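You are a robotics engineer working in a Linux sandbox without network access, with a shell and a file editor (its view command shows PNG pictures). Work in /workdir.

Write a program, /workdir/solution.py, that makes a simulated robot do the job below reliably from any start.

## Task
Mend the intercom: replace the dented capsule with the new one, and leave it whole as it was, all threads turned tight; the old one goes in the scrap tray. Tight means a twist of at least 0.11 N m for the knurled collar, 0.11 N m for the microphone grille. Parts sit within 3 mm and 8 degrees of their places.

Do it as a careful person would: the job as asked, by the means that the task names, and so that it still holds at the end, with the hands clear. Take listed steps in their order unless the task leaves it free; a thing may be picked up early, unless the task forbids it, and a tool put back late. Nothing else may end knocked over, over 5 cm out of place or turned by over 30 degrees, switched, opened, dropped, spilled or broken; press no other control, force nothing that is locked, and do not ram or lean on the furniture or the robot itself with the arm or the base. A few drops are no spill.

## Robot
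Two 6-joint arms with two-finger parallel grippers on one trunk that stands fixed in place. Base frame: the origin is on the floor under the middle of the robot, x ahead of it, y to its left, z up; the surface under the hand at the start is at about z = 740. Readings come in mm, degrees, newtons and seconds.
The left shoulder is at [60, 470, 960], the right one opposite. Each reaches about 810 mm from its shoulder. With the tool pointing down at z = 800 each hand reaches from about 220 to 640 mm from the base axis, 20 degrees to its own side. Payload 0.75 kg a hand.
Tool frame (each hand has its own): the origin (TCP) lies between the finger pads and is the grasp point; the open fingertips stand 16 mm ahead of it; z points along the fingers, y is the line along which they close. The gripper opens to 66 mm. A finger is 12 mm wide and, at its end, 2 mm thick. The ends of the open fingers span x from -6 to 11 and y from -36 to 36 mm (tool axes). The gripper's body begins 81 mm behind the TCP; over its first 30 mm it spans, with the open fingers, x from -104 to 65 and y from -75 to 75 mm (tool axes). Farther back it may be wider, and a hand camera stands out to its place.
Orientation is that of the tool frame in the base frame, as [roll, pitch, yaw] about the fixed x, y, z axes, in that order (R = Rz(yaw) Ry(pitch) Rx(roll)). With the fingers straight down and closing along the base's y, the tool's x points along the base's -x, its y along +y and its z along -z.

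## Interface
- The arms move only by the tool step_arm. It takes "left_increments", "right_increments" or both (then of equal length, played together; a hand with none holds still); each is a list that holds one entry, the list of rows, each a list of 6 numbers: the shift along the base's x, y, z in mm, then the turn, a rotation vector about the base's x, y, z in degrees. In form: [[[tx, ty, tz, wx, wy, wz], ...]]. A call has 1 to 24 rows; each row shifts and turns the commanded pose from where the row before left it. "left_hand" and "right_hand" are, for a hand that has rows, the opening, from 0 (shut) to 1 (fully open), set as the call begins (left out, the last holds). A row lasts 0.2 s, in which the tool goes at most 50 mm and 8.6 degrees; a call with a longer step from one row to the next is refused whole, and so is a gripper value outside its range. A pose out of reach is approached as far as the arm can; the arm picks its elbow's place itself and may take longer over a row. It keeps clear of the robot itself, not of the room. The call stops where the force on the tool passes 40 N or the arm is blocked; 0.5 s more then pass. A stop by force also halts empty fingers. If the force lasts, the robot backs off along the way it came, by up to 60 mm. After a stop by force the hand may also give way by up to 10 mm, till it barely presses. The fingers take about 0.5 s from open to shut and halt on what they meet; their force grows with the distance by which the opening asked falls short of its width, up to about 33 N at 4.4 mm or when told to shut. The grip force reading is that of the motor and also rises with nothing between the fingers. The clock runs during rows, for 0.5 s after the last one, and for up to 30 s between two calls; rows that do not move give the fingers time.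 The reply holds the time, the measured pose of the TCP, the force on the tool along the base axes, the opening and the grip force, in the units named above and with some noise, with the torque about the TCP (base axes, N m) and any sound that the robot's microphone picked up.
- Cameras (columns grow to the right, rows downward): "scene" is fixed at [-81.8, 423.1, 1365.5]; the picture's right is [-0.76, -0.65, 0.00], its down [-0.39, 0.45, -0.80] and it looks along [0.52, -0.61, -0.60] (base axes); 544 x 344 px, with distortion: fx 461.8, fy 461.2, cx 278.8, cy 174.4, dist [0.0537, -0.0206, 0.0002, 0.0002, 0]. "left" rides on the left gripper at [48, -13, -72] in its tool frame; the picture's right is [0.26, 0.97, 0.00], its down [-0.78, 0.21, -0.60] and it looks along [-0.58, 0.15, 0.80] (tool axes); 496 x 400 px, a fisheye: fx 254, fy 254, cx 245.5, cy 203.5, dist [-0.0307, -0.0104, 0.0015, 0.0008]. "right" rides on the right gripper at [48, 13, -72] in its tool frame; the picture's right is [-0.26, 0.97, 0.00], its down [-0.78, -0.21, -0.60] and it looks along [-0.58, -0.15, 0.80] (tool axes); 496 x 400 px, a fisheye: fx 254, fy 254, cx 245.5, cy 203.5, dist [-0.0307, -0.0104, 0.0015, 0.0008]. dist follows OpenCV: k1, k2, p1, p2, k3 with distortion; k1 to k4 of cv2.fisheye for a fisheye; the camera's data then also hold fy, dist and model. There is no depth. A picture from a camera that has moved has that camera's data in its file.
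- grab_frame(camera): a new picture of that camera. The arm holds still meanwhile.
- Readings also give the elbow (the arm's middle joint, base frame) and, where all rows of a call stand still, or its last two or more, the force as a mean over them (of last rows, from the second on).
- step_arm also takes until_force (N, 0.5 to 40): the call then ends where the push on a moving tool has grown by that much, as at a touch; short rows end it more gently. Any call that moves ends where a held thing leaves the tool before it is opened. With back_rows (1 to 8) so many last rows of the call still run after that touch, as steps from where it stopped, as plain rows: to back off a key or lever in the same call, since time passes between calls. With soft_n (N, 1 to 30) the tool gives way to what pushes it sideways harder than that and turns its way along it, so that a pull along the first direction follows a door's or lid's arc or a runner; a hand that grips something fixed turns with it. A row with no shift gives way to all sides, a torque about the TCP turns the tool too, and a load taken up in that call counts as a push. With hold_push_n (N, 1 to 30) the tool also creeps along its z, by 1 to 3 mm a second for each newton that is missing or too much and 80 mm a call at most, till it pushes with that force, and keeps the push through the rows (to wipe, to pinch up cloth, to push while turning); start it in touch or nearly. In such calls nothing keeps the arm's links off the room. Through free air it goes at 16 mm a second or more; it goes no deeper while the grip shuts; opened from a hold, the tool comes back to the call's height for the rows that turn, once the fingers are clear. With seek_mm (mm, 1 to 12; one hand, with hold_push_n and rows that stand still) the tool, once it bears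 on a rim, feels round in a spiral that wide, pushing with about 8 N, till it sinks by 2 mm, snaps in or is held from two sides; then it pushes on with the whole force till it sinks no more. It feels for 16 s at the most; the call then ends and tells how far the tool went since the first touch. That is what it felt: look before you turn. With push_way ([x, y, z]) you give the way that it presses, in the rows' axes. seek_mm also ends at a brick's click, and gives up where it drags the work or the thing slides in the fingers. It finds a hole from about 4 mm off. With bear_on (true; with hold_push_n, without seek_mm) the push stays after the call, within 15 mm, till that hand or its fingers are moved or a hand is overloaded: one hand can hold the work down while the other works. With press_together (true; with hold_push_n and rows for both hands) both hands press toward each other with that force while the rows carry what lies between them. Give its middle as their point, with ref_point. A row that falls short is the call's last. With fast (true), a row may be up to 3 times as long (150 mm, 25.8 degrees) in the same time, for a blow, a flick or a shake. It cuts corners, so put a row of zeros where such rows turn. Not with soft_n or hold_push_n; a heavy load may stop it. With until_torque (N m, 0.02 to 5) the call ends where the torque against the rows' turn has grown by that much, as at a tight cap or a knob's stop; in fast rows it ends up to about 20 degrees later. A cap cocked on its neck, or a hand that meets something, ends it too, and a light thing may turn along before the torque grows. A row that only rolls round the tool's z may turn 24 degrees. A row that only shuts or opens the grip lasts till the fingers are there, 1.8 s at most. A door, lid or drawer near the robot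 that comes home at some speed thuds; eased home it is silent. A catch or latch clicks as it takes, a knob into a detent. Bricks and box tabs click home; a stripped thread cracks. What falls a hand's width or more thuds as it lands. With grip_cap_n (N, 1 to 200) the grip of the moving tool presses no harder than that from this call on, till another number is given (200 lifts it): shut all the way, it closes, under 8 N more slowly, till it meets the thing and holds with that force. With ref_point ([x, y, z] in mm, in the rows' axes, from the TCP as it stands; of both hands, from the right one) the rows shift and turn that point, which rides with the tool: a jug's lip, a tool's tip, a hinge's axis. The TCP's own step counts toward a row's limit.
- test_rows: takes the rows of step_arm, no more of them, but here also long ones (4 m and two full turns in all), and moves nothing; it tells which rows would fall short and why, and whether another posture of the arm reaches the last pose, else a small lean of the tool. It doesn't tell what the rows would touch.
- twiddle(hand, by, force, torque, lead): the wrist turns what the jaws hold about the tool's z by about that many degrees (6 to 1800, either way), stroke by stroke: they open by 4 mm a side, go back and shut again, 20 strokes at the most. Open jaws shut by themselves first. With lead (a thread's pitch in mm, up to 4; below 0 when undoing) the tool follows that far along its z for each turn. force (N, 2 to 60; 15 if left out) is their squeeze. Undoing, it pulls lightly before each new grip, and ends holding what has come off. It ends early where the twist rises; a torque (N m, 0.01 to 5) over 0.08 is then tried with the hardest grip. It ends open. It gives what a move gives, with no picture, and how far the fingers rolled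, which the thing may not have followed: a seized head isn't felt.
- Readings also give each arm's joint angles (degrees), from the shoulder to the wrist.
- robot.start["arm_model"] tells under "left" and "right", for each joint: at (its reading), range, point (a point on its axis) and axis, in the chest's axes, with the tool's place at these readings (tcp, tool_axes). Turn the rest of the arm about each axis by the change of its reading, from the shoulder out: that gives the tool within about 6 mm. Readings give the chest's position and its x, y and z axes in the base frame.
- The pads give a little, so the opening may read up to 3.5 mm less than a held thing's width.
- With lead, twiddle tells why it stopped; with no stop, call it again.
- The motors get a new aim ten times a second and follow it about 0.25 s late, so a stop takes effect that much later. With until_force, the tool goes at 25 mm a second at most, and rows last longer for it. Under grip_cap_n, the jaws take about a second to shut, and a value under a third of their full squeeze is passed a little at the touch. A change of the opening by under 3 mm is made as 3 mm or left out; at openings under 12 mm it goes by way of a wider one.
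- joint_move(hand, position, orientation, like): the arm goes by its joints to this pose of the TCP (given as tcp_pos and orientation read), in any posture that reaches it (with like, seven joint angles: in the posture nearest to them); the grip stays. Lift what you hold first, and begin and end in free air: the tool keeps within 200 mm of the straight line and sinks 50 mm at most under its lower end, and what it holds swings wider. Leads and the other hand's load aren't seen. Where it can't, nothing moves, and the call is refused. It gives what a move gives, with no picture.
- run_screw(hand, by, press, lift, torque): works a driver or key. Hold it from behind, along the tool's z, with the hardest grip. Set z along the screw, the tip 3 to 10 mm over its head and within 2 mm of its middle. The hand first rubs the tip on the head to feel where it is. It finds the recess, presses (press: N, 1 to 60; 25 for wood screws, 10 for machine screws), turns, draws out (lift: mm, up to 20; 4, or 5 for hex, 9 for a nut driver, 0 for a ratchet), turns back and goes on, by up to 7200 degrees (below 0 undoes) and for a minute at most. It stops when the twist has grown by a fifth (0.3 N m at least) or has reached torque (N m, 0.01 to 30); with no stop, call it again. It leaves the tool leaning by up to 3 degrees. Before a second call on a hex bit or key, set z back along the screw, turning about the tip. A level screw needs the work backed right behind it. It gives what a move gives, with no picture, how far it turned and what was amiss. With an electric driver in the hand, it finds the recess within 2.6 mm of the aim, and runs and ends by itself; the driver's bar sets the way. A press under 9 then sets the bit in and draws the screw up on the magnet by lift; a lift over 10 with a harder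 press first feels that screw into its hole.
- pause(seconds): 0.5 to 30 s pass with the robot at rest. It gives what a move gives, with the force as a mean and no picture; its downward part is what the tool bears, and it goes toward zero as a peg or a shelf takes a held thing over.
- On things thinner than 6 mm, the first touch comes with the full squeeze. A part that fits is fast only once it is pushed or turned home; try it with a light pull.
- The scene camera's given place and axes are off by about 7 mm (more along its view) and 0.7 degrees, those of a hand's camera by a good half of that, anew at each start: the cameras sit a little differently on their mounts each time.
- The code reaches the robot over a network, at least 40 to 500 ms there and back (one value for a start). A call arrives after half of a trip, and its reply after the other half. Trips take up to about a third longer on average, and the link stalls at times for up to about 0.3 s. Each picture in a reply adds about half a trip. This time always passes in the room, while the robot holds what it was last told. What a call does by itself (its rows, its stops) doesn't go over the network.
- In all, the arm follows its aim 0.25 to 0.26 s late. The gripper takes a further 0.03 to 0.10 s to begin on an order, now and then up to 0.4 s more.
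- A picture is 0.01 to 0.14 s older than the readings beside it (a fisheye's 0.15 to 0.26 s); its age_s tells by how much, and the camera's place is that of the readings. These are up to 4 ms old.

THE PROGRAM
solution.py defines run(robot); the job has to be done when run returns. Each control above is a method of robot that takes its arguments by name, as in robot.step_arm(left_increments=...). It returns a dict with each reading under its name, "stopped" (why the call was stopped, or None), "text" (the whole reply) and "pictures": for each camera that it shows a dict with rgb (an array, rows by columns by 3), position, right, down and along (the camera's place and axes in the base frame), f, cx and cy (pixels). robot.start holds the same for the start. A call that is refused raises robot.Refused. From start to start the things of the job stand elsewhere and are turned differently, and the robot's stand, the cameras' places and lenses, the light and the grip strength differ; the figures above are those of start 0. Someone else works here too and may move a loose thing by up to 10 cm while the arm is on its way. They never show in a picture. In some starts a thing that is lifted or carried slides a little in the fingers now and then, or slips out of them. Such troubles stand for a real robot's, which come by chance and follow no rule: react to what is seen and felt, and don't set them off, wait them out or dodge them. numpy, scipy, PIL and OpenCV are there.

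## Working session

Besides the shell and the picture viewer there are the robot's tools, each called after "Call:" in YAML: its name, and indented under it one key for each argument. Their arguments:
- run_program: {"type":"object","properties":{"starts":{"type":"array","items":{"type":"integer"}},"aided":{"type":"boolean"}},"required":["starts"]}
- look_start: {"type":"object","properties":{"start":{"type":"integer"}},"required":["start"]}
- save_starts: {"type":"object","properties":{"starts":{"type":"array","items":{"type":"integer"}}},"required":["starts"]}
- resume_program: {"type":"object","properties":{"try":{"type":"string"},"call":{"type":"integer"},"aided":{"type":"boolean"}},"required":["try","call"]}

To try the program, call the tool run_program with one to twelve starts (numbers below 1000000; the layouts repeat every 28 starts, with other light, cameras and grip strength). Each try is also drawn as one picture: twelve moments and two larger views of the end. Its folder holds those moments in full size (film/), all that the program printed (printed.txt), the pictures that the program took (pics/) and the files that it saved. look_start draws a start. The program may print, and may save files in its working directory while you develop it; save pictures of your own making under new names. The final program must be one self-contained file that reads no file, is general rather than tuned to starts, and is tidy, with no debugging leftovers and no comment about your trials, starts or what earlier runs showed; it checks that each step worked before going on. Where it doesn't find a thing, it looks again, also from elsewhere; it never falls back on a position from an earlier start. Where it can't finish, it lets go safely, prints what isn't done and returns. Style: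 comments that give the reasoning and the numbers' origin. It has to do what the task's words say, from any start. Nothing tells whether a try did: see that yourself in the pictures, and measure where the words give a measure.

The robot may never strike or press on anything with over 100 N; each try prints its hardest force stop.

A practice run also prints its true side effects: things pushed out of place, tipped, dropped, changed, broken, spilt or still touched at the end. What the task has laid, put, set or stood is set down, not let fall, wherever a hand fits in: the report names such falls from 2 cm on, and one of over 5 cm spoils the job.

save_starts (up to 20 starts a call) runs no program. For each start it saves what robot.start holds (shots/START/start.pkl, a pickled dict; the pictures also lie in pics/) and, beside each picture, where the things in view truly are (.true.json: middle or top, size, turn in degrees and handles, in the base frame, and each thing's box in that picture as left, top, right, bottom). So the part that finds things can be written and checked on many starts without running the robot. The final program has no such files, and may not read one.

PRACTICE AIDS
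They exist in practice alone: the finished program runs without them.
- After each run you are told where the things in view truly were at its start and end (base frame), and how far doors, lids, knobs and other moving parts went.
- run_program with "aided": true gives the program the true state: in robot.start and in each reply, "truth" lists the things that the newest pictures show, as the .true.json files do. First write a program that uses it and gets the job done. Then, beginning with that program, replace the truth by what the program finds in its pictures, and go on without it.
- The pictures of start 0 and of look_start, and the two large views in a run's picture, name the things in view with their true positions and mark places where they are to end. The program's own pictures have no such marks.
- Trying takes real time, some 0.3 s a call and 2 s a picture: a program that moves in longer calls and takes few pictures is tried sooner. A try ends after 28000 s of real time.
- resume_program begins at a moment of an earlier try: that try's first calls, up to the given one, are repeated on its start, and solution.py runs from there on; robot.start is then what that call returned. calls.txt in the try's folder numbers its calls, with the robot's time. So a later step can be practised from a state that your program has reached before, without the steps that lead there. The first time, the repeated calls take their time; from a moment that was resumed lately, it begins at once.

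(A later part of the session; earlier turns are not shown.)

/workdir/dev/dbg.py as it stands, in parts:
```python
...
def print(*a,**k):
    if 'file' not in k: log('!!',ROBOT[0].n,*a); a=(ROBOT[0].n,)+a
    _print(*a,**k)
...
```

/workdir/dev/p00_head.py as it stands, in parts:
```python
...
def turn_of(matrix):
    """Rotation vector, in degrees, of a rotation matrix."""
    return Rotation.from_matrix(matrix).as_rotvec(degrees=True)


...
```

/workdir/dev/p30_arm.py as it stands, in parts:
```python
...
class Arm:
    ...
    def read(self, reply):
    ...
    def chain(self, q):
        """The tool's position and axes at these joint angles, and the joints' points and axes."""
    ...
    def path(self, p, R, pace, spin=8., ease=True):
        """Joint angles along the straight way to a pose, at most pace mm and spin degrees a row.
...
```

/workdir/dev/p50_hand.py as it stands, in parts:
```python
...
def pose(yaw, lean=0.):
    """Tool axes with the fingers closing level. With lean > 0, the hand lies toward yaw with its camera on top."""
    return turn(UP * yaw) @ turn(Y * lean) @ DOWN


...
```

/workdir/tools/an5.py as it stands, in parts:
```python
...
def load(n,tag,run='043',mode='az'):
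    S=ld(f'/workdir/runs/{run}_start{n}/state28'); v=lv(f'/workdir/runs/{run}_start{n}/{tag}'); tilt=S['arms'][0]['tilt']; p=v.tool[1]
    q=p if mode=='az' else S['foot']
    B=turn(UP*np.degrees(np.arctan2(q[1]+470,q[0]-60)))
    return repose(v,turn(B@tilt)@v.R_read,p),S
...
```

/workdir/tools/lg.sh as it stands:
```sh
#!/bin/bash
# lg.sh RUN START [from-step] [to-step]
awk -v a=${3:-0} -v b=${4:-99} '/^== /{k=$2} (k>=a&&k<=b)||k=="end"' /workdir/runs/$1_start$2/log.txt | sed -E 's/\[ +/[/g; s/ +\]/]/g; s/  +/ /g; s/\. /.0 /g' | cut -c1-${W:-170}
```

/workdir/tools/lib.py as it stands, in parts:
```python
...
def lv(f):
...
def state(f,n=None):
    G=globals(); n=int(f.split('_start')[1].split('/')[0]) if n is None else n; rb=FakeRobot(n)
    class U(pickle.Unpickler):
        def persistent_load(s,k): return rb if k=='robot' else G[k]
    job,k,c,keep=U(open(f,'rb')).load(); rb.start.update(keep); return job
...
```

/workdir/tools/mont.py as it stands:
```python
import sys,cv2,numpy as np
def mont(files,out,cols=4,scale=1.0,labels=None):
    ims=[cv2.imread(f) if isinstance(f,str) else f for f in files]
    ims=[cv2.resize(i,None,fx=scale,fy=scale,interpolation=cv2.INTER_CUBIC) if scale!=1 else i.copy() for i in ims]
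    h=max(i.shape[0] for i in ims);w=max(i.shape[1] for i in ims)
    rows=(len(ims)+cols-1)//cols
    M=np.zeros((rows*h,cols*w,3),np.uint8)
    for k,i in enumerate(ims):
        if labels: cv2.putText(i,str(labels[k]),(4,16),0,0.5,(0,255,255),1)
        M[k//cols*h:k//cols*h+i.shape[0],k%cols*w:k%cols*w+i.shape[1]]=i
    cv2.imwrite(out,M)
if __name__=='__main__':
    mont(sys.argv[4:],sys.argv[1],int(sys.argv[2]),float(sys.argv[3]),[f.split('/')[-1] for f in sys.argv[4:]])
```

```bash
cd /workdir && W=200 tools/lg.sh 069 51 0 2 | head -60;  W=200 tools/lg.sh 069 51 9 11 | grep -v 'held ' | head -150
```

```text
== 0 survey the table call 0 t 0 [interco 460 -42 778 y-112 t0]
 22 see mic [460.1 -32.6 743.1] d [4.2 -3.6 3.6] tilt [2.0 -0.2] 0.94 0.88
 24 see mic [459.8 -39.0 742.3] d [0.5 0.2 0.4] tilt [0.1 -0.] 0.83 0.82
 26 see mic [459.5 -39.0 742.1] d [-0.1 0.2 -0.1] tilt [0.0 0.1] 0.90 0.86
 arm right [-1.2 1.7 -0.] [0.0, 0.77, 0.3, 0.01, 0.23, 0.0] [459.7 -39.0 742.1]
 28 see mic [459.4 -38.6 742.1] d [-0.3 0.4 -0.] tilt [-0.0 -0.] 0.90 0.86
 tilt [-1.3 1.7 1.4] slack [0.07, 1.05, 0.5, 0.02, 0.23, 0.05] foot [459.3 -38.6 742.1] tray (array([465.0 , 155.0 , 754.1]), 72) home 155.98821360540637
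== 1 find the new capsule call 28 t 49 [interco 460 -42 778 y-112 t0]
 35 inspect new ca [437.7 -231.8 753.2] -> [439.1 -232.1 757.9] tilt 0 gap 0 0.75 [new cap 435 -236 763 y-37 t0]
 35 located new capsule [439.1 -232.1 757.9] [-0.4 -0.] 0.75 [new cap 435 -236 763 y-37 t0]
== 2 bring the microphone within reach call 35 t 60 [interco 460 -42 778 y-112 t0]
 choose of 9 cost 5+0 [458.7 -39.3 803.1] yaw 47 lean -5 side 0
 41 see mic [458.7 -38.5 742.6] d [-0.5 0.2 0.5] tilt [-0.0 0.1] 0.87 0.77
 47 see mic [459.2 -38.3 743.] d [0.4 0.1 0.4] tilt [0.0 0.] 0.91 0.86
 48 settle failed [458.6 -39.1 839.1] [458.6 -40.4 840.1] F [7.4 8.0 -0.6] [-6.8 -6.0 -0.8] q [46.8 50.9 51.4 1.3 71.2 0.5]
!! 48 Trying again, since the arm does not get to its place.
 56 see mic [459.0 -38.3 742.] d [-0.1 0.6 0.1] tilt [0.0 -0.1] 0.91 0.87
 61 inspect new ca [439.1 -232.1 757.9] -> [438.9 -232.6 759.] tilt 1 gap 1 0.80 [new cap 435 -236 763 y-37 t0]
 choose of 9 cost 5+0 [458.3 -39.0 802.9] yaw 47 lean -5 side 0
 67 see mic [458.4 -39.1 742.6] d [-0.2 -0.5 0.6] tilt [-0.1 0.2] 0.87 0.84
 72 see mic [459.3 -38.4 742.7] d [0.7 0.4 0.1] tilt [0.0 0.] 0.90 0.86
 74 see mic [459.7 -37.6 742.9] d [0.2 0.6 0.2] tilt [0.1 -0.] 0.88 0.85
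 84 see mic [459.6 -38.1 742.9] d [-0.1 -0.4 0.] tilt [0.1 -0.1] 0.74 0.75
 87 see mic [459.6 -37.7 742.8] d [0.1 0.5 -0.1] tilt [0.0 -0.] 0.74 0.75
 95 see mic [434.8 -64.3 742.2] d [1.6 2.0 -0.7] tilt [-0.1 0.] 0.91 0.86
== end 1221 1975.9 [interco 456 -48 778 y-113 t0] [new cap 456 -48 825 y-29 t0] [microph 456 -48 831 y-46 t0] [dented 468 158 759 y62 t0] [scrap t 472 158 751 y-107 t0] [interco 663 -25 873 y-92 t0] [
!! 1221 done 1221 1976
== 9 put on the knurled collar call 440 t 711 [interco 436 -69 778 y-110 t0]
 choose of 84 cost 0+0 [320.4 -215.0 765.2] yaw 44 lean 0 side 0
 446 see knurle [320.9 -215.0 741.1] d [0.5 -0.0 -1.] tilt [-0.0 -0.] 0.81 0.83
 449 see knurle [321.0 -214.8 741.7] d [0.1 0.2 0.5] tilt [-0.1 -0.] 0.79 0.81
 454 see knurle [321.0 -214.6 741.4] d [-0.1 0.2 -0.3] tilt [-0.1 -0.1] 0.74 0.78
 458 see knurle [321.1 -214.5 741.2] d [0.1 0.1 -0.2] tilt [-0.1 -0.1] 0.76 0.75
 460 shut knurle [-0.1 -0.0 23.5] w 35.3 p [321.1 -212.7 765.1] q [2.7 35.7 -1.4]
 466 see mic [434.8 -65.9 742.2] d [-0.1 -0.2 -0.1] tilt [-0.2 0.3] 0.86 0.75
 469 see mic [434.8 -65.9 742.] d [-0.1 -0.4 -0.2] tilt [0.1 0.3] 0.84 0.82
 470 settle failed [436.0 -65.2 868.3] [436.6 -64.2 867.8] F [-7.3 -7.6 -2.1] [5.6 6.2 1.3] q [46.7 45.6 56.0 1.4 77.4 0.5]
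!! 470 Trying again, since the arm does not get to its place.
 478 see mic [434.8 -65.7 741.8] d [-0.4 0.2 -0.3] tilt [0.2 -0.4] 0.84 0.72
 493 see mic [435.1 -65.9 742.] d [0.7 -0.3 0.2] tilt [0.3 -0.1] 0.86 0.79
 499 see mic [435.0 -65.6 742.1] d [0.1 0.8 0.1] tilt [-0.1 0.] 0.84 0.76
 514 see mic [434.9 -65.8 742.] d [-0.2 -0.4 -0.1] tilt [0.1 -0.1] 0.84 0.74
 522 feel False 867.7->853.5 of 853.3 0.4/-3 1.3/-1 -0.4/0 0.9/2 1.3/3 1.6/2 0.3/3 0.2/3 lat [0.7 1.8]
 522 short 2.03
 539 feel True 853.6->847.5 of 829.4 -1.4/-2 -0.9/6 -0.3/5 1.4/7 lat [0.2 0.3]
 539 short 11.93
 540 push -5 False [435.0 -65.5 841.4] F [-0.2 0.3 3.5]
 541 stirred 2.13
 545 feel True 837.7->835.7 of 829.4 0.9/-1 1.3/7 3.0/9 4.7/11 lat [0.1 0.5]
 545 short 0.13
 lowered True sag [-0.01, 0.02, -0.31, 0.05, -0.08, 0.07] [0.09, -0.04, 0.26, 0.04, 0.05, 0.05]
 548 let go knurle [434.7 -65.6 812.4] [-0.0 -0.1]
 550 see mic [435.0 -66.1 742.3] d [0.8 0.2 0.3] tilt [-0.3 0.3] 0.81 0.78
 550 sit knurled collar [-0.2 0.1 0.7] 0.79 0.82
 555 see mic [434.0 -65.4 742.1] d [-1.2 0.1 -0.2] tilt [0.2 0.2] 0.72 0.71
 557 see mic [434.4 -64.9 742.2] d [-0.0 0.3 0.] tilt [0.3 -0.1] 0.68 0.70
 561 see mic [433.7 -65.2 742.3] d [-0.5 -0.2 0.1] tilt [0.2 0.] 0.68 0.67
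 568 see mic [433.9 -65.3 742.5] d [0.2 -0.1 0.2] tilt [0.3 0.1] 0.65 0.68
 570 shut knurle [-0.3 -0.0 23.4] w 34.3 p [433.9 -66.2 833.6] q [1.3 68.8 -159.7]
 571 push -14 False [434.1 -66.0 833.] F [8.0 9.0 17.7]
 595 let go knurle [434.4 -65.9 806.8] [-0.3 -0.8]
 602 see mic [433.5 -65.5 742.4] d [-0.1 -0.1 -0.1] tilt [0.2 0.3] 0.72 0.71
 604 shut knurle [-0.6 0.0 23.4] w 34.3 p [434.4 -65.8 833.9] q [1.0 70.8 -159.6]
 605 push -14 False [434.2 -65.7 833.4] F [3.0 2.8 15.7]
 629 let go knurle [434.2 -66.3 807.9] [-0.5 -0.4]
 635 see mic [433.8 -65.6 742.6] d [0.5 0.0 0.2] tilt [0.2 0.4] 0.75 0.72
 637 shut knurle [0.4 -0.0 21.9] w 34.2 p [434.5 -65.7 832.4] q [1.2 70.5 -159.6]
 638 push -14 False [434.5 -65.7 832.2] F [6.0 6.3 16.2]
 668 let go knurle [434.9 -66.1 809.6] [-0.3 -0.7]
 twist 55 7 9 3 6 3 6 5 8 5 6 5 6 4 1 4 4 7 7 3 2 2 1 1 4 5 2 5 2 4 4 4 5 5 3 6 6 6 8 5 2 3 3 2 3 5 2 -2 16 11* 20 19* 20 21* 25 29*
 671 see mic [434.8 -66.0 742.4] d [0.7 0.1 -0.2] tilt [-0.2 0.2] 0.81 0.78
 671 sit knurled collar [-0.2 0.0 -0.1] 0.72 0.78
== 10 put on the pop filter call 671 t 1023 [interco 436 -70 778 y-110 t0]
 choose of 84 cost 4+1 [317.8 -106.8 764.2] yaw -246 lean 0 side 0
 677 see pop fi [319.7 -109.3 741.9] d [0.7 0.3 -0.3] tilt [0.0 0.] 0.94 0.97
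 683 see pop fi [319.7 -109.3 742.2] d [-0.0 0.0 0.4] tilt [0.0 0.] 0.91 0.95
 689 see pop fi [319.6 -109.2 742.6] d [-0.1 0.1 0.4] tilt [0.0 0.] 0.98 0.98
 693 shut pop fi [3.6 0.0 21.3] w 30.8 p [320.4 -106.5 764.4] q [1.4 45.1 -59.]
 699 see mic [434.9 -66.0 742.2] d [0.3 0.0 -0.2] tilt [-0.2 0.4] 0.82 0.74
 706 see mic [434.9 -65.8 742.1] d [-0.5 0.1 -0.1] tilt [-0.2 0.1] 0.86 0.78
 708 settle failed [436.5 -63.9 867.2] [436.4 -63.5 869.6] F [8.6 8.1 0.6] [-6.5 -6.9 -1.] q [46.8 44.7 57.3 1.3 75.9 0.8]
!! 708 Trying again, since the arm does not get to its place.
 716 see mic [434.9 -66.1 742.1] d [0.7 0.4 0.2] tilt [0.1 0.2] 0.88 0.75
 719 see mic [434.8 -66.0 742.5] d [0.6 1.6 0.4] tilt [-0.9 0.6] 0.85 0.82
 720 settle failed [437.3 -62.9 867.4] [438.9 -61.3 867.2] F [-5.9 -5.5 -1.7] [7.8 7.8 -0.8] q [46.7 45.8 55.6 1.3 76.7 0.8]
!! 720 Trying again, since the arm does not get to its place.
 728 see mic [435.0 -66.1 742.1] d [1.3 0.1 0.2] tilt [0.1 0.4] 0.85 0.76
 730 see mic [434.8 -65.7 742.3] d [-0.4 0.4 0.1] tilt [0.1 0.2] 0.90 0.80
 739 see mic [434.6 -65.8 742.2] d [-0.3 0.1 -0.1] tilt [0.0 0.1] 0.93 0.78
 743 see mic [434.7 -65.7 742.1] d [-0.0 0.1 -0.1] tilt [-0.0 0.1] 0.93 0.79
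 752 feel True 867.3->852.0 of 849.5 -1.3/-1 -1.2/2 -0.9/3 -1.2/3 -2.5/2 -0.8/3 -1.4/6 0.5/5 2.5/6 lat [0.7 0.9]
 752 short 0.02
 lowered True sag [-0.01, 0.22, -0.1, -0.03, -0.09, 0.08] [0.02, -0.04, 0.03, 0.0, 0.13, -0.0]
 755 let go pop fi [435.5 -64.7 830.1] [0.0 -0.]
 757 see mic [434.7 -66.0 742.3] d [0.1 0.0 0.2] tilt [-0.2 0.1] 0.84 0.86
 757 sit pop filter [-0.1 -0.0 1.] 0.79 0.89
== 11 put on the grille call 757 t 1148 [interco 436 -70 778 y-110 t0]
 choose of 84 cost 0+2 [320.1 -18.8 780.2] yaw 60 lean 0 side 0
 763 see grille [336.6 -29.9 738.7] d [16.5 -11.1 -3.5] tilt [0.0 -0.] 0.15 0.31
!! 763 Trying again, since the grille is not where it was.
 771 see mic [434.9 -65.9 742.2] d [0.6 1.2 -0.2] tilt [-0.2 0.1] 0.86 0.87
 771 sit grille [-0.0 -0.1 6.9] 0.19 0.23
 782 inspect grille [320.2 -18.8 770.7] -> [246.7 23.2 760.5] tilt 179 gap -10 0.61 [microph 248 18 768 y-21 t0]
 787 inspect dented [485.5 -337.0 755.1] -> [488.8 -338.1 751.5] tilt 0 gap -6 0.88 [dented 486 -339 755 y-139 t0]
 choose of 84 cost 6+8 [252.8 20.9 770.9] yaw -21 lean 36 side 0
 793 see grille [241.0 22.5 779.] d [-5.8 -3.6 -10.] tilt [176.5 -8.7] 0.43 0.63
 >> 794 step_arm stopped in row 8 (right hand): the force on the tool passed its limit at 47 N (the readings are from after the stop); the commanded pose is now the measured one
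 795 settle failed [259.9 13.8 778.1] [286.9 21.5 823.4] F [-1.2 1.5 14.4] [-0.8 -1.5 9.4] q [52.9 49.5 64.8 37.1 73.5 64.6]
!! 795 Trying again, since the arm was stopped on its way.
 804 see mic [434.5 -65.3 742.4] d [-0.3 0.7 0.3] tilt [0.0 0.2] 0.87 0.85
 804 sit grille [-0.2 0.4 5.] 0.16 0.18
 809 inspect grille [246.7 23.2 760.5] -> [245.3 23.3 771.8] tilt 0 gap 1 0.79 [microph 248 18 768 y-21 t0]
 815 inspect dented [488.8 -338.1 751.5] -> [488.5 -337.9 752.1] tilt 1 gap -5 0.89 [dented 486 -339 755 y-139 t0]
 choose of 84 cost 0+186 [245.2 23.5 781.3] yaw 69 lean 0 side 0
 821 see grille [245.5 23.1 743.5] d [0.2 -0.4 0.2] tilt [0.0 -0.2] 0.88 0.85
 823 see grille [245.4 23.4 743.2] d [-0.1 0.2 -0.3] tilt [0.1 -0.2] 0.89 0.83
 829 see grille [245.4 23.7 743.1] d [-0.1 0.3 -0.1] tilt [0.1 -0.3] 0.91 0.81
 831 shut grille [0.1 -0.0 38.9] w 47.5 p [245.0 24.1 782.3] q [1.2 60.1 0.5]
 837 see mic [434.9 -66.2 741.8] d [0.8 -1.2 -0.7] tilt [0.2 0.5] 0.93 0.86
 842 see mic [434.7 -66.1 742.] d [-0.5 0.4 0.3] tilt [0.1 0.3] 0.95 0.86
 858 see mic [434.9 -65.9 741.9] d [-0.1 0.3 -0.1] tilt [0.0 0.1] 0.92 0.84
 859 settle failed [435.6 -65.3 893.6] [436.3 -64.3 890.8] F [-6.8 -6.7 -2.4] [6.4 7.1 -0.4] q [46.7 44.0 54.3 1.4 80.1 0.8]
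!! 859 Trying again, since the arm does not get to its place.
 871 see mic [434.7 -66.1 742.] d [0.2 -0.9 3.5] tilt [0.2 0.3] 0.89 0.82
 876 see mic [434.7 -66.2 741.9] d [0.0 0.0 -0.1] tilt [0.1 0.3] 0.93 0.82
 878 see mic [434.8 -66.2 742.] d [-0.2 0.3 0.1] tilt [-0.0 0.1] 0.94 0.83
 879 see mic [434.7 -66.2 742.] d [-0.2 -0.0 -0.] tilt [-0.0 0.1] 0.93 0.74
 890 feel True 893.0->873.7 of 852.1 -1.9/1 -1.8/2 -0.6/1 -0.3/1 -1.9/2 -1.9/0 -0.2/2 1.1/2 2.1/2 lat [0.1 -0.2]
 890 short 23.41
 891 push -5 False [433.6 -68.4 867.4] F [0.4 0.2 1.4]
 892 stirred 11.51
 895 feel True 861.8->860.4 of 852.1 -0.7/-2 2.3/-0 3.5/-0 lat [1.3 0.6]
 895 short 10.11
 896 push -5 False [433.0 -68.3 853.7] F [-4.0 -4.4 0.5]
 897 stirred -1.69
 905 feel True 851.9->845.9 of 839.2 2.5/-1 -2.0/-1 -0.5/2 1.3/8 lat [-0.8 -0.8]
 905 short 0.51
 lowered True sag [0.03, -0.13, -0.1, 0.06, 0.06, 0.03] [0.06, -0.03, 0.26, -0.04, -0.03, 0.07]
 908 let go grille [433.6 -67.2 806.8] [-0.2 0.4]
 910 see mic [434.6 -66.2 744.] d [-0.1 -0.1 2.] tilt [0.0 0.1] 0.82 0.81
 910 sit grille [-0.1 -0.1 0.2] 0.84 0.85
 915 see mic [433.6 -66.0 744.3] d [-0.5 0.4 0.3] tilt [-0.1 0.3] 0.75 0.77
 919 see mic [433.7 -66.2 744.1] d [-0.0 -0.2 -0.2] tilt [-0.1 0.3] 0.74 0.78
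 927 see mic [433.6 -66.3 744.] d [-0.1 0.0 -0.1] tilt [-0.1 0.3] 0.80 0.81
 929 shut grille [0.6 0.0 38.] w 48.9 p [434.2 -66.3 844.2] q [1.5 72.3 -159.7]
 930 push -14 False [434.1 -66.2 843.7] F [-1.6 -1.0 16.]
 954 let go grille [434.6 -65.9 804.1] [-0.1 -0.2]
 962 see mic [433.7 -66.0 743.3] d [0.2 0.0 -0.7] tilt [-0.0 0.3] 0.83 0.80
 964 see mic [433.8 -65.8 743.2] d [0.0 0.2 -0.1] tilt [-0.0 0.3] 0.81 0.80
 966 see mic [433.6 -66.1 743.1] d [-0.2 -0.3 -0.1] tilt [0.0 0.3] 0.81 0.78
 968 shut grille [0.2 -0.0 38.2] w 48.3 p [435.1 -65.9 843.3] q [1.0 72.7 -159.9]
 969 push -14 False [435.1 -65.7 842.9] F [4.7 4.0 14.4]
 992 let go grille [434.9 -65.8 800.6] [-0.4 -0.]
 997 see mic [434.1 -66.8 742.2] d [0.6 -0.9 -0.9] tilt [0.1 0.3] 0.87 0.82
 999 see mic [434.1 -66.7 742.2] d [0.1 0.1 0.] tilt [0.1 0.4] 0.87 0.84
 1001 shut grille [-0.3 -0.0 38.9] w 48.3 p [435.1 -67.3 843.3] q [1.2 71.8 -159.7]
 1002 push -14 False [435.2 -67.1 842.9] F [1.8 2.5 14.3]
 1034 let go grille [434.6 -67.8 801.2] [-0.4 -0.3]
 twist 56 5 1 4 2 3 2 2 2 1 3 5 1 1 -1 4 1 -1 7 1 3 5 4 3 6 2 5 3 1 -3 7 5 5 4 3 7 2 1 7 10 8 5 6 10 5 1 1 3 6 15 16* 23 21* 22 21* 41 40*
 1037 see mic [435.4 -67.2 742.1] d [0.6 -0.1 -0.1] tilt [-0.1 -0.] 0.91 0.87
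 1037 sit grille [-0.1 -0.1 0.1] 0.85 0.86
== end 1221 1975.9 [interco 456 -48 778 y-113 t0] [new cap 456 -48 825 y-29 t0] [microph 456 -48 831 y-46 t0] [dented 468 158 759 y62 t0] [scrap t 472 158 751 y-107 t0] [interco 663 -25 873 y-92 t0] [
!! 1221 done 1221 1976
```

```bash
cd /workdir && sed -n 1001,1044p runs/069_start41/calls.txt | tr '\n' ';'; echo; cat > /tmp/v.py <<'EOF'
import pickle,sys,numpy as np
from scipy.spatial.transform import Rotation
np.set_printoptions(precision=2,suppress=True,linewidth=200)
d=sys.argv[1]
for n in sys.argv[2:]:
    v=pickle.load(open(f'/workdir/runs/{d}/{n}.view','rb'))
    print(n,v['tool'][1],v['q'],v['width'],Rotation.from_matrix(v['read'][0]).as_euler('xyz',degrees=True),Rotation.from_matrix(v['tool'][0]).as_euler('xyz',degrees=True))
EOF
python3 /tmp/v.py 069_start41 990 996 1001 1007 1015 1022 1029 1038 1042; ls runs/069_start41 | grep -v view | head -30
```

```text
1001 1689.3 s grab_frame;1002 1690.1 s test_rows;1003 1691.4 s step_arm;1004 1695.8 s step_arm;1005 1701.5 s step_arm;1006 1706.2 s step_arm;1007 1706.6 s grab_frame;1008 1712.8 s step_arm;1009 1718.4 s step_arm;1010 1719.5 s step_arm;1011 1725.2 s step_arm;1012 1728.5 s step_arm;1013 1730.8 s step_arm;1014 1732.5 s step_arm;1015 1732.8 s grab_frame;1016 1735.8 s step_arm;1017 1739.7 s step_arm;1018 1745.4 s step_arm;1019 1750.0 s step_arm;1020 1751.7 s step_arm;1021 1753.3 s step_arm;1022 1753.7 s grab_frame;1023 1758.4 s step_arm;1024 1764.1 s step_arm;1025 1767.4 s step_arm;1026 1769.5 s step_arm;1027 1771.1 s step_arm;1028 1772.8 s step_arm;1029 1773.2 s grab_frame;1030 1775.9 s step_arm;1031 1779.4 s step_arm;1032 1785.1 s step_arm;1033 1790.6 s step_arm;1034 1792.2 s step_arm;1035 1793.9 s step_arm;1036 1795.5 s step_arm;1037 1797.2 s step_arm;1038 1797.6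 s grab_frame;1039 1800.7 s step_arm;1040 1802.3 s step_arm;1041 1804.8 s step_arm;1042 1805.1 s grab_frame;1043 1806.0 s test_rows;1044 1808.7 s step_arm;
990 [298.42 -31.77 898.62] [63.39 42.09 56.45  3.21 77.72 38.32] 65.9 [-175.15    1.    155.54] [-179.25    0.38  155.48]
996 [324.86 179.82 850.45] [ 45.89  16.75 110.18   4.05  50.54 -71.32] 65.9 [178.69   3.99  65.27] [-179.19   -0.01   65.32]
1001 [471.98 154.83 965.37] [36.19 30.85 63.34  3.04 81.67 48.59] 65.9 [-174.88    0.39 -167.25] [-179.4     0.35 -167.3 ]
1007 [300.64 126.16 820.45] [ 53.51  24.   105.21   3.9   48.   -93.41] 42.9 [177.04   2.96  35.47] [-179.48    0.07   35.54]
1015 [298.92 125.9  786.84] [ 53.74  27.97 106.58   4.28  42.1  -37.82] 42.9 [-179.48    4.44   91.48] [-179.94   -0.06   91.44]
1022 [300.64 124.93 773.14] [ 53.58  30.   106.29   4.78  40.58  87.07] 42.9 [-176.78   -3.16 -143.07] [ 179.82   -0.17 -143.  ]
1029 [301.23 127.63 773.84] [ 53.17  29.52 107.16   5.15  39.83 -33.39] 42.9 [-178.82    4.8    97.32] [-179.72    0.36   97.26]
1038 [301.75 123.79 774.31] [ 53.59  29.82 106.45   4.45  39.84 132.85] 42.9 [-179.36   -4.89  -97.45] [-179.61   -0.37  -97.46]
1042 [302.   123.76 804.97] [ 53.57  25.82 105.8    4.22  44.58 132.64] 17.2 [-179.39   -4.82  -98.09] [-179.69   -0.3   -98.1 ]
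calls.txt
film
film.png
log.txt
pics
printed.txt
solution.py
step0_0.pkl
step10_675.pkl
step11_728.pkl
step12_925.pkl
step13_927.pkl
step1_28.pkl
step2_158.pkl
step3_158.pkl
step4_241.pkl
step5_276.pkl
step6_347.pkl
step7_382.pkl
step8_435.pkl
step9_490.pkl
```

```bash
cd /workdir/tools && cat > t16.py <<'EOF'
from lib import *
job=state('/workdir/runs/069_start41/step13_927.pkl',13)
a=job.idle
for n in (1001,1007,1015,1022,1029):
    v=lv(f'/workdir/runs/069_start41/{n}')
    a.tilt=v.tilt; a.p=v.read[1]; a.R_read=v.read[0]; a.q=v.q
    R=pose(-55)
    P=a.path(np.array([302,126,790.]),R,6)
    print(n,a.q,len(P),P[-1], turn_of(a.chain(P[-1])[1]@R.T), a.sag)
print(a.model['axis'],a.model['range'],job.arm.model['axis'])
EOF
python3 t16.py
```

```text
1001 [36.19 30.85 63.34  3.04 81.67 48.59] 55 [ 53.47  27.86 106.15   4.41  42.66 130.55] [ -1.75   5.46 135.21] [-0.26 -0.23 -0.43  0.08  0.14 -0.07]
1007 [ 53.51  24.   105.21   3.9   48.   -93.41] 44 [ 53.46  27.84 106.19   4.29  42.62 168.  ] [  0.04   6.73 172.53] [-0.26 -0.23 -0.43  0.08  0.14 -0.07]
1015 [ 53.74  27.97 106.58   4.28  42.1  -37.82] 7 [ 53.47  27.84 106.18   4.32  42.66 -71.76] [ -4.18  -2.33 -67.06] [-0.26 -0.23 -0.43  0.08  0.14 -0.07]
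1022 [ 53.58  30.   106.29   4.78  40.58  87.07] 15 [ 53.46  27.86 106.15   4.42  42.64 168.  ] [  0.14   6.82 172.62] [-0.26 -0.23 -0.43  0.08  0.14 -0.07]
1029 [ 53.17  29.52 107.16   5.15  39.83 -33.39] 6 [ 53.47  27.84 106.18   4.32  42.67 -60.13] [ -4.32  -1.87 -55.43] [-0.26 -0.23 -0.43  0.08  0.14 -0.07]
[[0.0, 0.0, -1.0], [0.8695, 0.494, 0.0], [0.0, 0.0, 0.0], [0.8695, 0.494, 0.0], [-0.492, 0.8659, -0.09], [0.8695, 0.4939, -0.0014], [0.0089, -0.0129, 0.9999]] [[-175.0, 175.0], [-104.0, 70.0], [0.0, 0.0], [2.0, 178.0], [-175.0, 175.0], [-105.0, 126.0], [-175.0, 175.0]] [[0.0, 0.0, 1.0], [-0.6402, 0.7682, 0.0], [0.0, 0.0, 0.0], [-0.6402, 0.7682, 0.0], [0.7681, 0.6402, -0.0115], [-0.6402, 0.7682, -0.0002], [-0.0114, -0.0098, -0.9999]]
```

```bash
cd /workdir && W=200 tools/lg.sh 069 42 4 4 | head -50;  W=200 tools/lg.sh 069 45 6 6 | head -70; W=200 tools/lg.sh 069 44 8 9 | head -40
```

```text
== 4 take off the pop filter call 104 t 171 [interco 368 -102 778 y-124 t0]
 109 see mic [367.4 -97.3 736.4] d [0.3 0.1 0.2] tilt [-0.1 0.3] 0.84 0.85
 114 see mic [367.4 -97.1 736.7] d [-0.3 -0.0 0.3] tilt [0.1 0.1] 0.86 0.82
 116 see mic [367.5 -97.1 736.7] d [0.4 0.0 -0.] tilt [0.1 0.2] 0.87 0.82
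 119 shut pop fi [2.9 0.0 22.] w 33.3 p [369.4 -94.9 846.9] q [-3.7 62.2 2.2]
 123 lift [11.8 -0.8] 0.90
 >> 124 step_arm stopped in row 6 (right hand): the held thing left the tool; the commanded pose is now the measured one
!! 125 Trying again, since the arm was stopped on its way.
 127 held pop fi [13.5 0.0 33.6] 11.3 w 31.2 <[3.9 -0.1 -0.7] 0 0.15 0.27> <[10.6 0.4 11.6] 11 0.64 0.75> [pop fil 367 -102 838 y-118 t0]
!! 143 Trying again, since the microphone is nowhere to be seen.
 156 see mic [367.4 -96.1 736.3] d [1.1 1.1 -2.] tilt [0.3 0.5] 0.61 0.40
!! 156 Trying again, since the microphone is not where it was.
 167 see mic [367.0 -98.1 736.7] d [0.9 -0.3 -1.3] tilt [0.0 0.3] 0.56 0.48
 171 inspect new ca [447.0 -287.4 757.5] -> [446.7 -287.5 759.] tilt 1 gap 7 0.77 [new cap 444 -293 763 y-173 t0]
 176 inspect grille [335.7 -214.5 765.4] -> [335.1 -213.7 766.3] tilt 1 gap 1 0.85 [microph 337 -218 768 y-110 t0]
 176 sit pop filter [0.0 -0.2 -2.5] 0.66 0.81
 181 see mic [368.0 -96.7 736.2] d [0.1 0.9 -0.5] tilt [0.3 -0.3] 0.83 0.85
 185 see mic [367.3 -96.9 736.5] d [-0.8 -0.3 0.3] tilt [0.3 -0.3] 0.84 0.81
 192 see mic [367.5 -96.7 736.9] d [0.2 0.1 0.4] tilt [0.4 -0.3] 0.86 0.82
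 195 shut pop fi [2.8 -0.0 21.7] w 33.5 p [368.6 -95.5 846.7] q [-3.5 61.9 1.9]
 199 lift [13.8 -0.3] 0.92
 201 held pop fi [2.9 -0.0 21.5] 0.2 w 33.5 <[0.0 -0.2 -0.3] 0 0.95 0.97> <[0.0 -0.2 -0.4] -1 0.96 0.98> [pop fil 366 -102 863 y-118 t0]
 201 see mic [367.6 -97.0 736.6] d [0.8 0.1 -0.2] tilt [0.2 0.1] 0.90 0.73
 choose of 330 cost 8+0 [409.5 -407.3 758.3] yaw -260 lean -0 side 0
 206 held pop fi [2.7 -0.0 21.6] 0.2 w 33.5 <[-0.1 -0.2 0.1] 0 1.00 0.98> <[0.1 -0.3 0.9] 5 0.99 0.97> [pop fil 408 -413 766 y-69 t2]
 212 feel True 767.2->762.0 of 755.4 -0.4/3 -0.4/3 -0.2/4 0.9/6 2.2/10 lat [-0.4 -0.9]
 215 let go pop fi [409.5 -410.8 740.4] [0.1 0.1]
== end 958 1313.2 [interco 365 -106 778 y-118 t0] [new cap 365 -106 825 y160 t0] [microph 365 -106 831 y24 t0] [dented 406 65 756 y154 t98] [scrap t 417 85 751 y-95 t0] [interco 616 -67 873 y-99 t0] [
!! 958 done 958 1313
== 6 take off the dented capsule call 220 t 370 [interco 428 -110 778 y-140 t0]
 225 see mic [427.9 -108.9 742.] d [2.6 3.1 0.1] tilt [0.0 0.1] 0.87 0.87
 227 see mic [427.0 -110.0 742.] d [-0.8 -0.6 -0.1] tilt [-0.2 0.1] 0.80 0.83
 231 see mic [427.2 -110.0 742.] d [-0.1 -0.1 0.1] tilt [-0.1 -0.] 0.79 0.81
 233 shut dented+shock [4.5 0.0 32.6] w 18.5 p [430.4 -106.4 844.] q [2.6 68.2 -2.5]
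 234 push 4 False [431.3 -105.3 845.5] F [-1.8 -1.9 -9.3]
 242 push 4 False [431.2 -105.9 846.3] F [-2.6 -2.9 -12.9]
 250 push 7 False [431.0 -105.6 847.6] F [-0.2 0.4 -14.3]
 258 push 7 False [430.1 -105.2 850.3] F [-1.4 -1.3 -14.4]
 266 push 7 False [430.6 -105.4 852.9] F [-0.3 -0.1 -14.1]
 277 lift [0.2 8.7] 0.66
!! 278 Trying again, since the dented capsule does not come out.
 281 let go dented+shock [422.7 -110.6 812.6] [-1.4 1.9]
 287 see mic [421.1 -113.0 741.6] d [1.4 0.1 -0.] tilt [-0.2 0.3] 0.83 0.86
 291 inspect new ca [505.2 -258.8 754.5] -> [506.6 -259.1 752.8] tilt 0 gap -4 0.78 [new cap 504 -258 755 y-46 t0]
 296 inspect grille [304.1 -109.0 770.3] -> [304.2 -110.0 769.8] tilt 1 gap -1 0.84 [microph 304 -109 768 y-29 t0]
 301 inspect pop fi [334.8 -199.8 752.5] -> [336.0 -199.2 751.1] tilt 0 gap -1 0.96 [pop fil 335 -198 751 y126 t0]
 301 sit knurled collar [-0.1 0.1 -3.4] 0.45 0.16
 307 inspect knurle [335.3 -18.1 751.5] -> [333.1 -18.7 751.7] tilt 0 gap 0 0.86 [knurled 336 -18 750 y-57 t0]
 313 see mic [420.6 -112.8 741.8] d [-0.4 0.1 0.2] tilt [-0.1 0.4] 0.86 0.87
 316 see mic [421.0 -113.0 742.2] d [0.2 -0.2 0.4] tilt [-0.2 0.3] 0.84 0.85
 320 see mic [421.3 -113.0 742.1] d [0.2 0.2 -0.1] tilt [-0.2 0.2] 0.81 0.82
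 322 see mic [421.3 -113.0 742.1] d [-0.0 0.0 0.] tilt [-0.2 0.2] 0.80 0.82
 324 shut dented+shock [3.3 0.0 32.] w 18.5 p [423.7 -109.9 843.3] q [2.7 67.2 -2.5]
 325 push 4 False [423.7 -109.9 843.4] F [3.1 2.6 -8.]
 >> 328 step_arm heard: pop
 333 lift [11.0 -0.2] 0.97
 335 held dented+shock [3.3 -0.0 33.5] -0.2 w 18.5 <[0.0 -0.3 1.5] -0 0.71 0.70> <[0.3 -0.3 2.7] 3 0.81 0.75> [dented 422 -113 840 y-142 t1]
 335 see mic [421.9 -112.2 741.9] d [0.1 0.3 -0.2] tilt [0.1 -0.2] 0.97 0.91
 choose of 330 cost 4+0 [353.4 -305.0 775.1] yaw -0 lean 0 side 0
 340 held dented+shock [4.0 -0.0 35.4] 3.9 w 18.5 <[0.5 -0.0 -0.1] -0 0.55 0.59> <[0.7 -0.4 2.] 4 0.79 0.72> [dented 349 -307 778 y174 t2]
 351 feel True 785.4->774.2 of 769.6 0.5/2 -0.1/3 -0.2/2 0.3/2 -0.1/2 -0.1/2 -0.8/2 0.2/5 1.7/11 lat [0.0 0.8]
 354 let go dented+shock [349.3 -304.0 738.8] [0.2 3.8]
== end 933 1361.0 [interco 422 -114 778 y-141 t0] [new cap 422 -114 825 y-151 t0] [microph 422 -114 831 y-163 t0] [dented 421 54 756 y122 t98] [scrap t 437 67 751 y-99 t0] [interco 672 -69 873 y-100 t
!! 933 done 933 1361
== 8 put on the shock ring call 300 t 490 [interco 320 -103 778 y-78 t0]
 choose of 84 cost 5+2 [279.3 -217.4 765.5] yaw -25 lean 0 side 0
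 306 see dented+shock [274.7 -216.7 739.7] d [-1.0 -1.0 0.6] tilt [-0.0 0.] 0.69 0.78
 309 see dented+shock [275.2 -217.0 739.3] d [0.5 -0.4 -0.4] tilt [-0.0 0.] 0.66 0.76
 315 see dented+shock [275.1 -217.4 739.6] d [-0.1 -0.4 0.3] tilt [-0.0 0.] 0.68 0.78
 318 see dented+shock [275.0 -216.9 739.6] d [-0.1 0.5 0.] tilt [-0.0 0.] 0.70 0.79
 321 shut shock [4.0 -0.0 17.9] w 25.3 p [279.2 -218.1 767.2] q [-0.9 32.3 76.]
 323 held shock [4.6 0.0 16.7] 0.1 w 25.3 <[0.5 0.0 -1.] 0 0.83 0.88> <[0.7 0.1 -1.2] 2 0.95 0.94> [shock r 278 -218 784 y-84 t1]
 327 held shock [4.4 0.0 17.4] 0.1 w 25.3 <[-0.2 0.0 0.7] 0 0.93 0.76> <[0.0 0.1 0.2] 1 0.94 0.77> [shock r 321 -104 866 y-4 t1]
 327 see mic [317.9 -99.3 739.3] d [-0.3 0.4 -0.] tilt [-0.2 0.2] 0.82 0.68
 330 held shock [4.3 0.0 17.5] 0.1 w 25.3 <[-0.0 0.0 0.] 0 0.88 0.74> <[0.5 0.1 -0.9] 2 0.91 0.75> [shock r 320 -104 852 y-3 t1]
 330 see mic [317.8 -99.3 739.4] d [-0.1 -0.1 0.1] tilt [-0.2 0.2] 0.77 0.66
 335 held shock [4.1 -0.0 17.9] 0.1 w 25.3 <[-0.3 -0.0 0.5] 0 0.84 0.72> <[0.3 0.1 -0.5] 2 0.93 0.76> [shock r 319 -103 845 y-3 t0]
 335 see mic [318.1 -99.5 739.6] d [1.3 0.4 0.2] tilt [-0.5 0.9] 0.77 0.64
 337 held shock [4.3 -0.0 17.5] 0.1 w 25.3 <[0.3 -0.0 -0.5] 0 0.83 0.71> <[0.8 0.1 -1.4] 2 0.89 0.74> [shock r 321 -103 846 y-3 t0]
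 337 see mic [318.0 -99.6 739.3] d [-1.2 -0.6 -0.3] tilt [-0.2 0.2] 0.77 0.67
 351 feel True 860.7->835.0 of 832.3 0.5/2 0.4/3 0.3/3 0.4/3 0.5/3 1.2/3 0.8/3 0.6/3 0.8/8 lat [0.4 -0.1]
 351 short 0.17
 lowered True sag [-0.04, -0.07, 0.04, 0.03, 0.01, -0.15] [0.12, -0.13, 0.11, 0.08, 0.06, 0.2]
 354 let go shock [318.7 -99.2 817.5] [0.4 -0.1]
 356 see mic [318.1 -99.7 739.5] d [0.3 -0.2 0.1] tilt [-0.1 0.3] 0.81 0.82
 356 sit shock ring [0.2 0.0 1.2] 0.69 0.78
== 9 put on the knurled collar call 356 t 568 [interco 320 -103 778 y-78 t0]
 choose of 84 cost 0+0 [337.1 -273.2 762.1] yaw 35 lean 0 side 0
 362 see knurle [336.6 -273.5 739.9] d [-0.5 -0.3 0.7] tilt [0.0 -0.] 0.84 0.84
 365 see knurle [336.7 -273.7 740.2] d [0.1 -0.2 0.3] tilt [0.1 -0.1] 0.79 0.81
 367 see knurle [336.8 -273.7 740.3] d [0.1 -0.1 0.2] tilt [0.1 -0.2] 0.80 0.81
 369 shut knurle [0.2 -0.0 23.2] w 35.0 p [337.5 -272.7 763.6] q [-1.0 31.9 2.3]
 371 held knurle [0.7 -0.0 23.1] -0.2 w 35.0 <[0.5 -0.1 -0.] -0 0.85 0.84> <[0.5 -0.1 -0.1] -0 0.86 0.84> [knurled 339 -274 780 y-18 t0]
 >> 372 step_arm stopped in row 5 (right hand): the held thing left the tool; the commanded pose is now the measured one
!! 373 Trying again, since the arm was stopped on its way.
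 383 see mic [318.1 -99.5 739.1] d [1.0 -0.1 0.1] tilt [-0.2 0.3] 0.81 0.81
 387 inspect grille [394.7 -199.8 767.6] -> [394.9 -199.9 768.2] tilt 1 gap 0 0.83 [microph 396 -203 768 y-10 t0]
 392 inspect pop fi [470.3 -138.9 749.8] -> [470.7 -138.3 750.2] tilt 0 gap 0 0.98 [pop fil 471 -142 751 y-95 t0]
 397 inspect dented [275.0 -216.9 754.7] -> [274.7 -213.4 750.9] tilt 0 gap -3 0.84 [dented 276 -219 755 y-84 t0]
 397 sit knurled collar [-0.0 -0.0 -1.1] 0.32 0.16
 402 inspect knurle [336.7 -272.5 748.7] -> [330.0 -210.8 749.] tilt 180 gap 0 0.83 [knurled 331 -214 750 y34 t180]
 choose of 84 cost 9+51 [329.9 -217.3 755.6] yaw -91 lean 36 side 0
 409 see knurle [328.8 -219.8 756.6] d [-1.6 -8.7 -2.] tilt [-107.3 -141.1] 0.81 0.66
 413 see knurle [328.3 -219.7 755.9] d [-0.6 0.1 -0.8] tilt [-108.6 -139.1] 0.77 0.63
```

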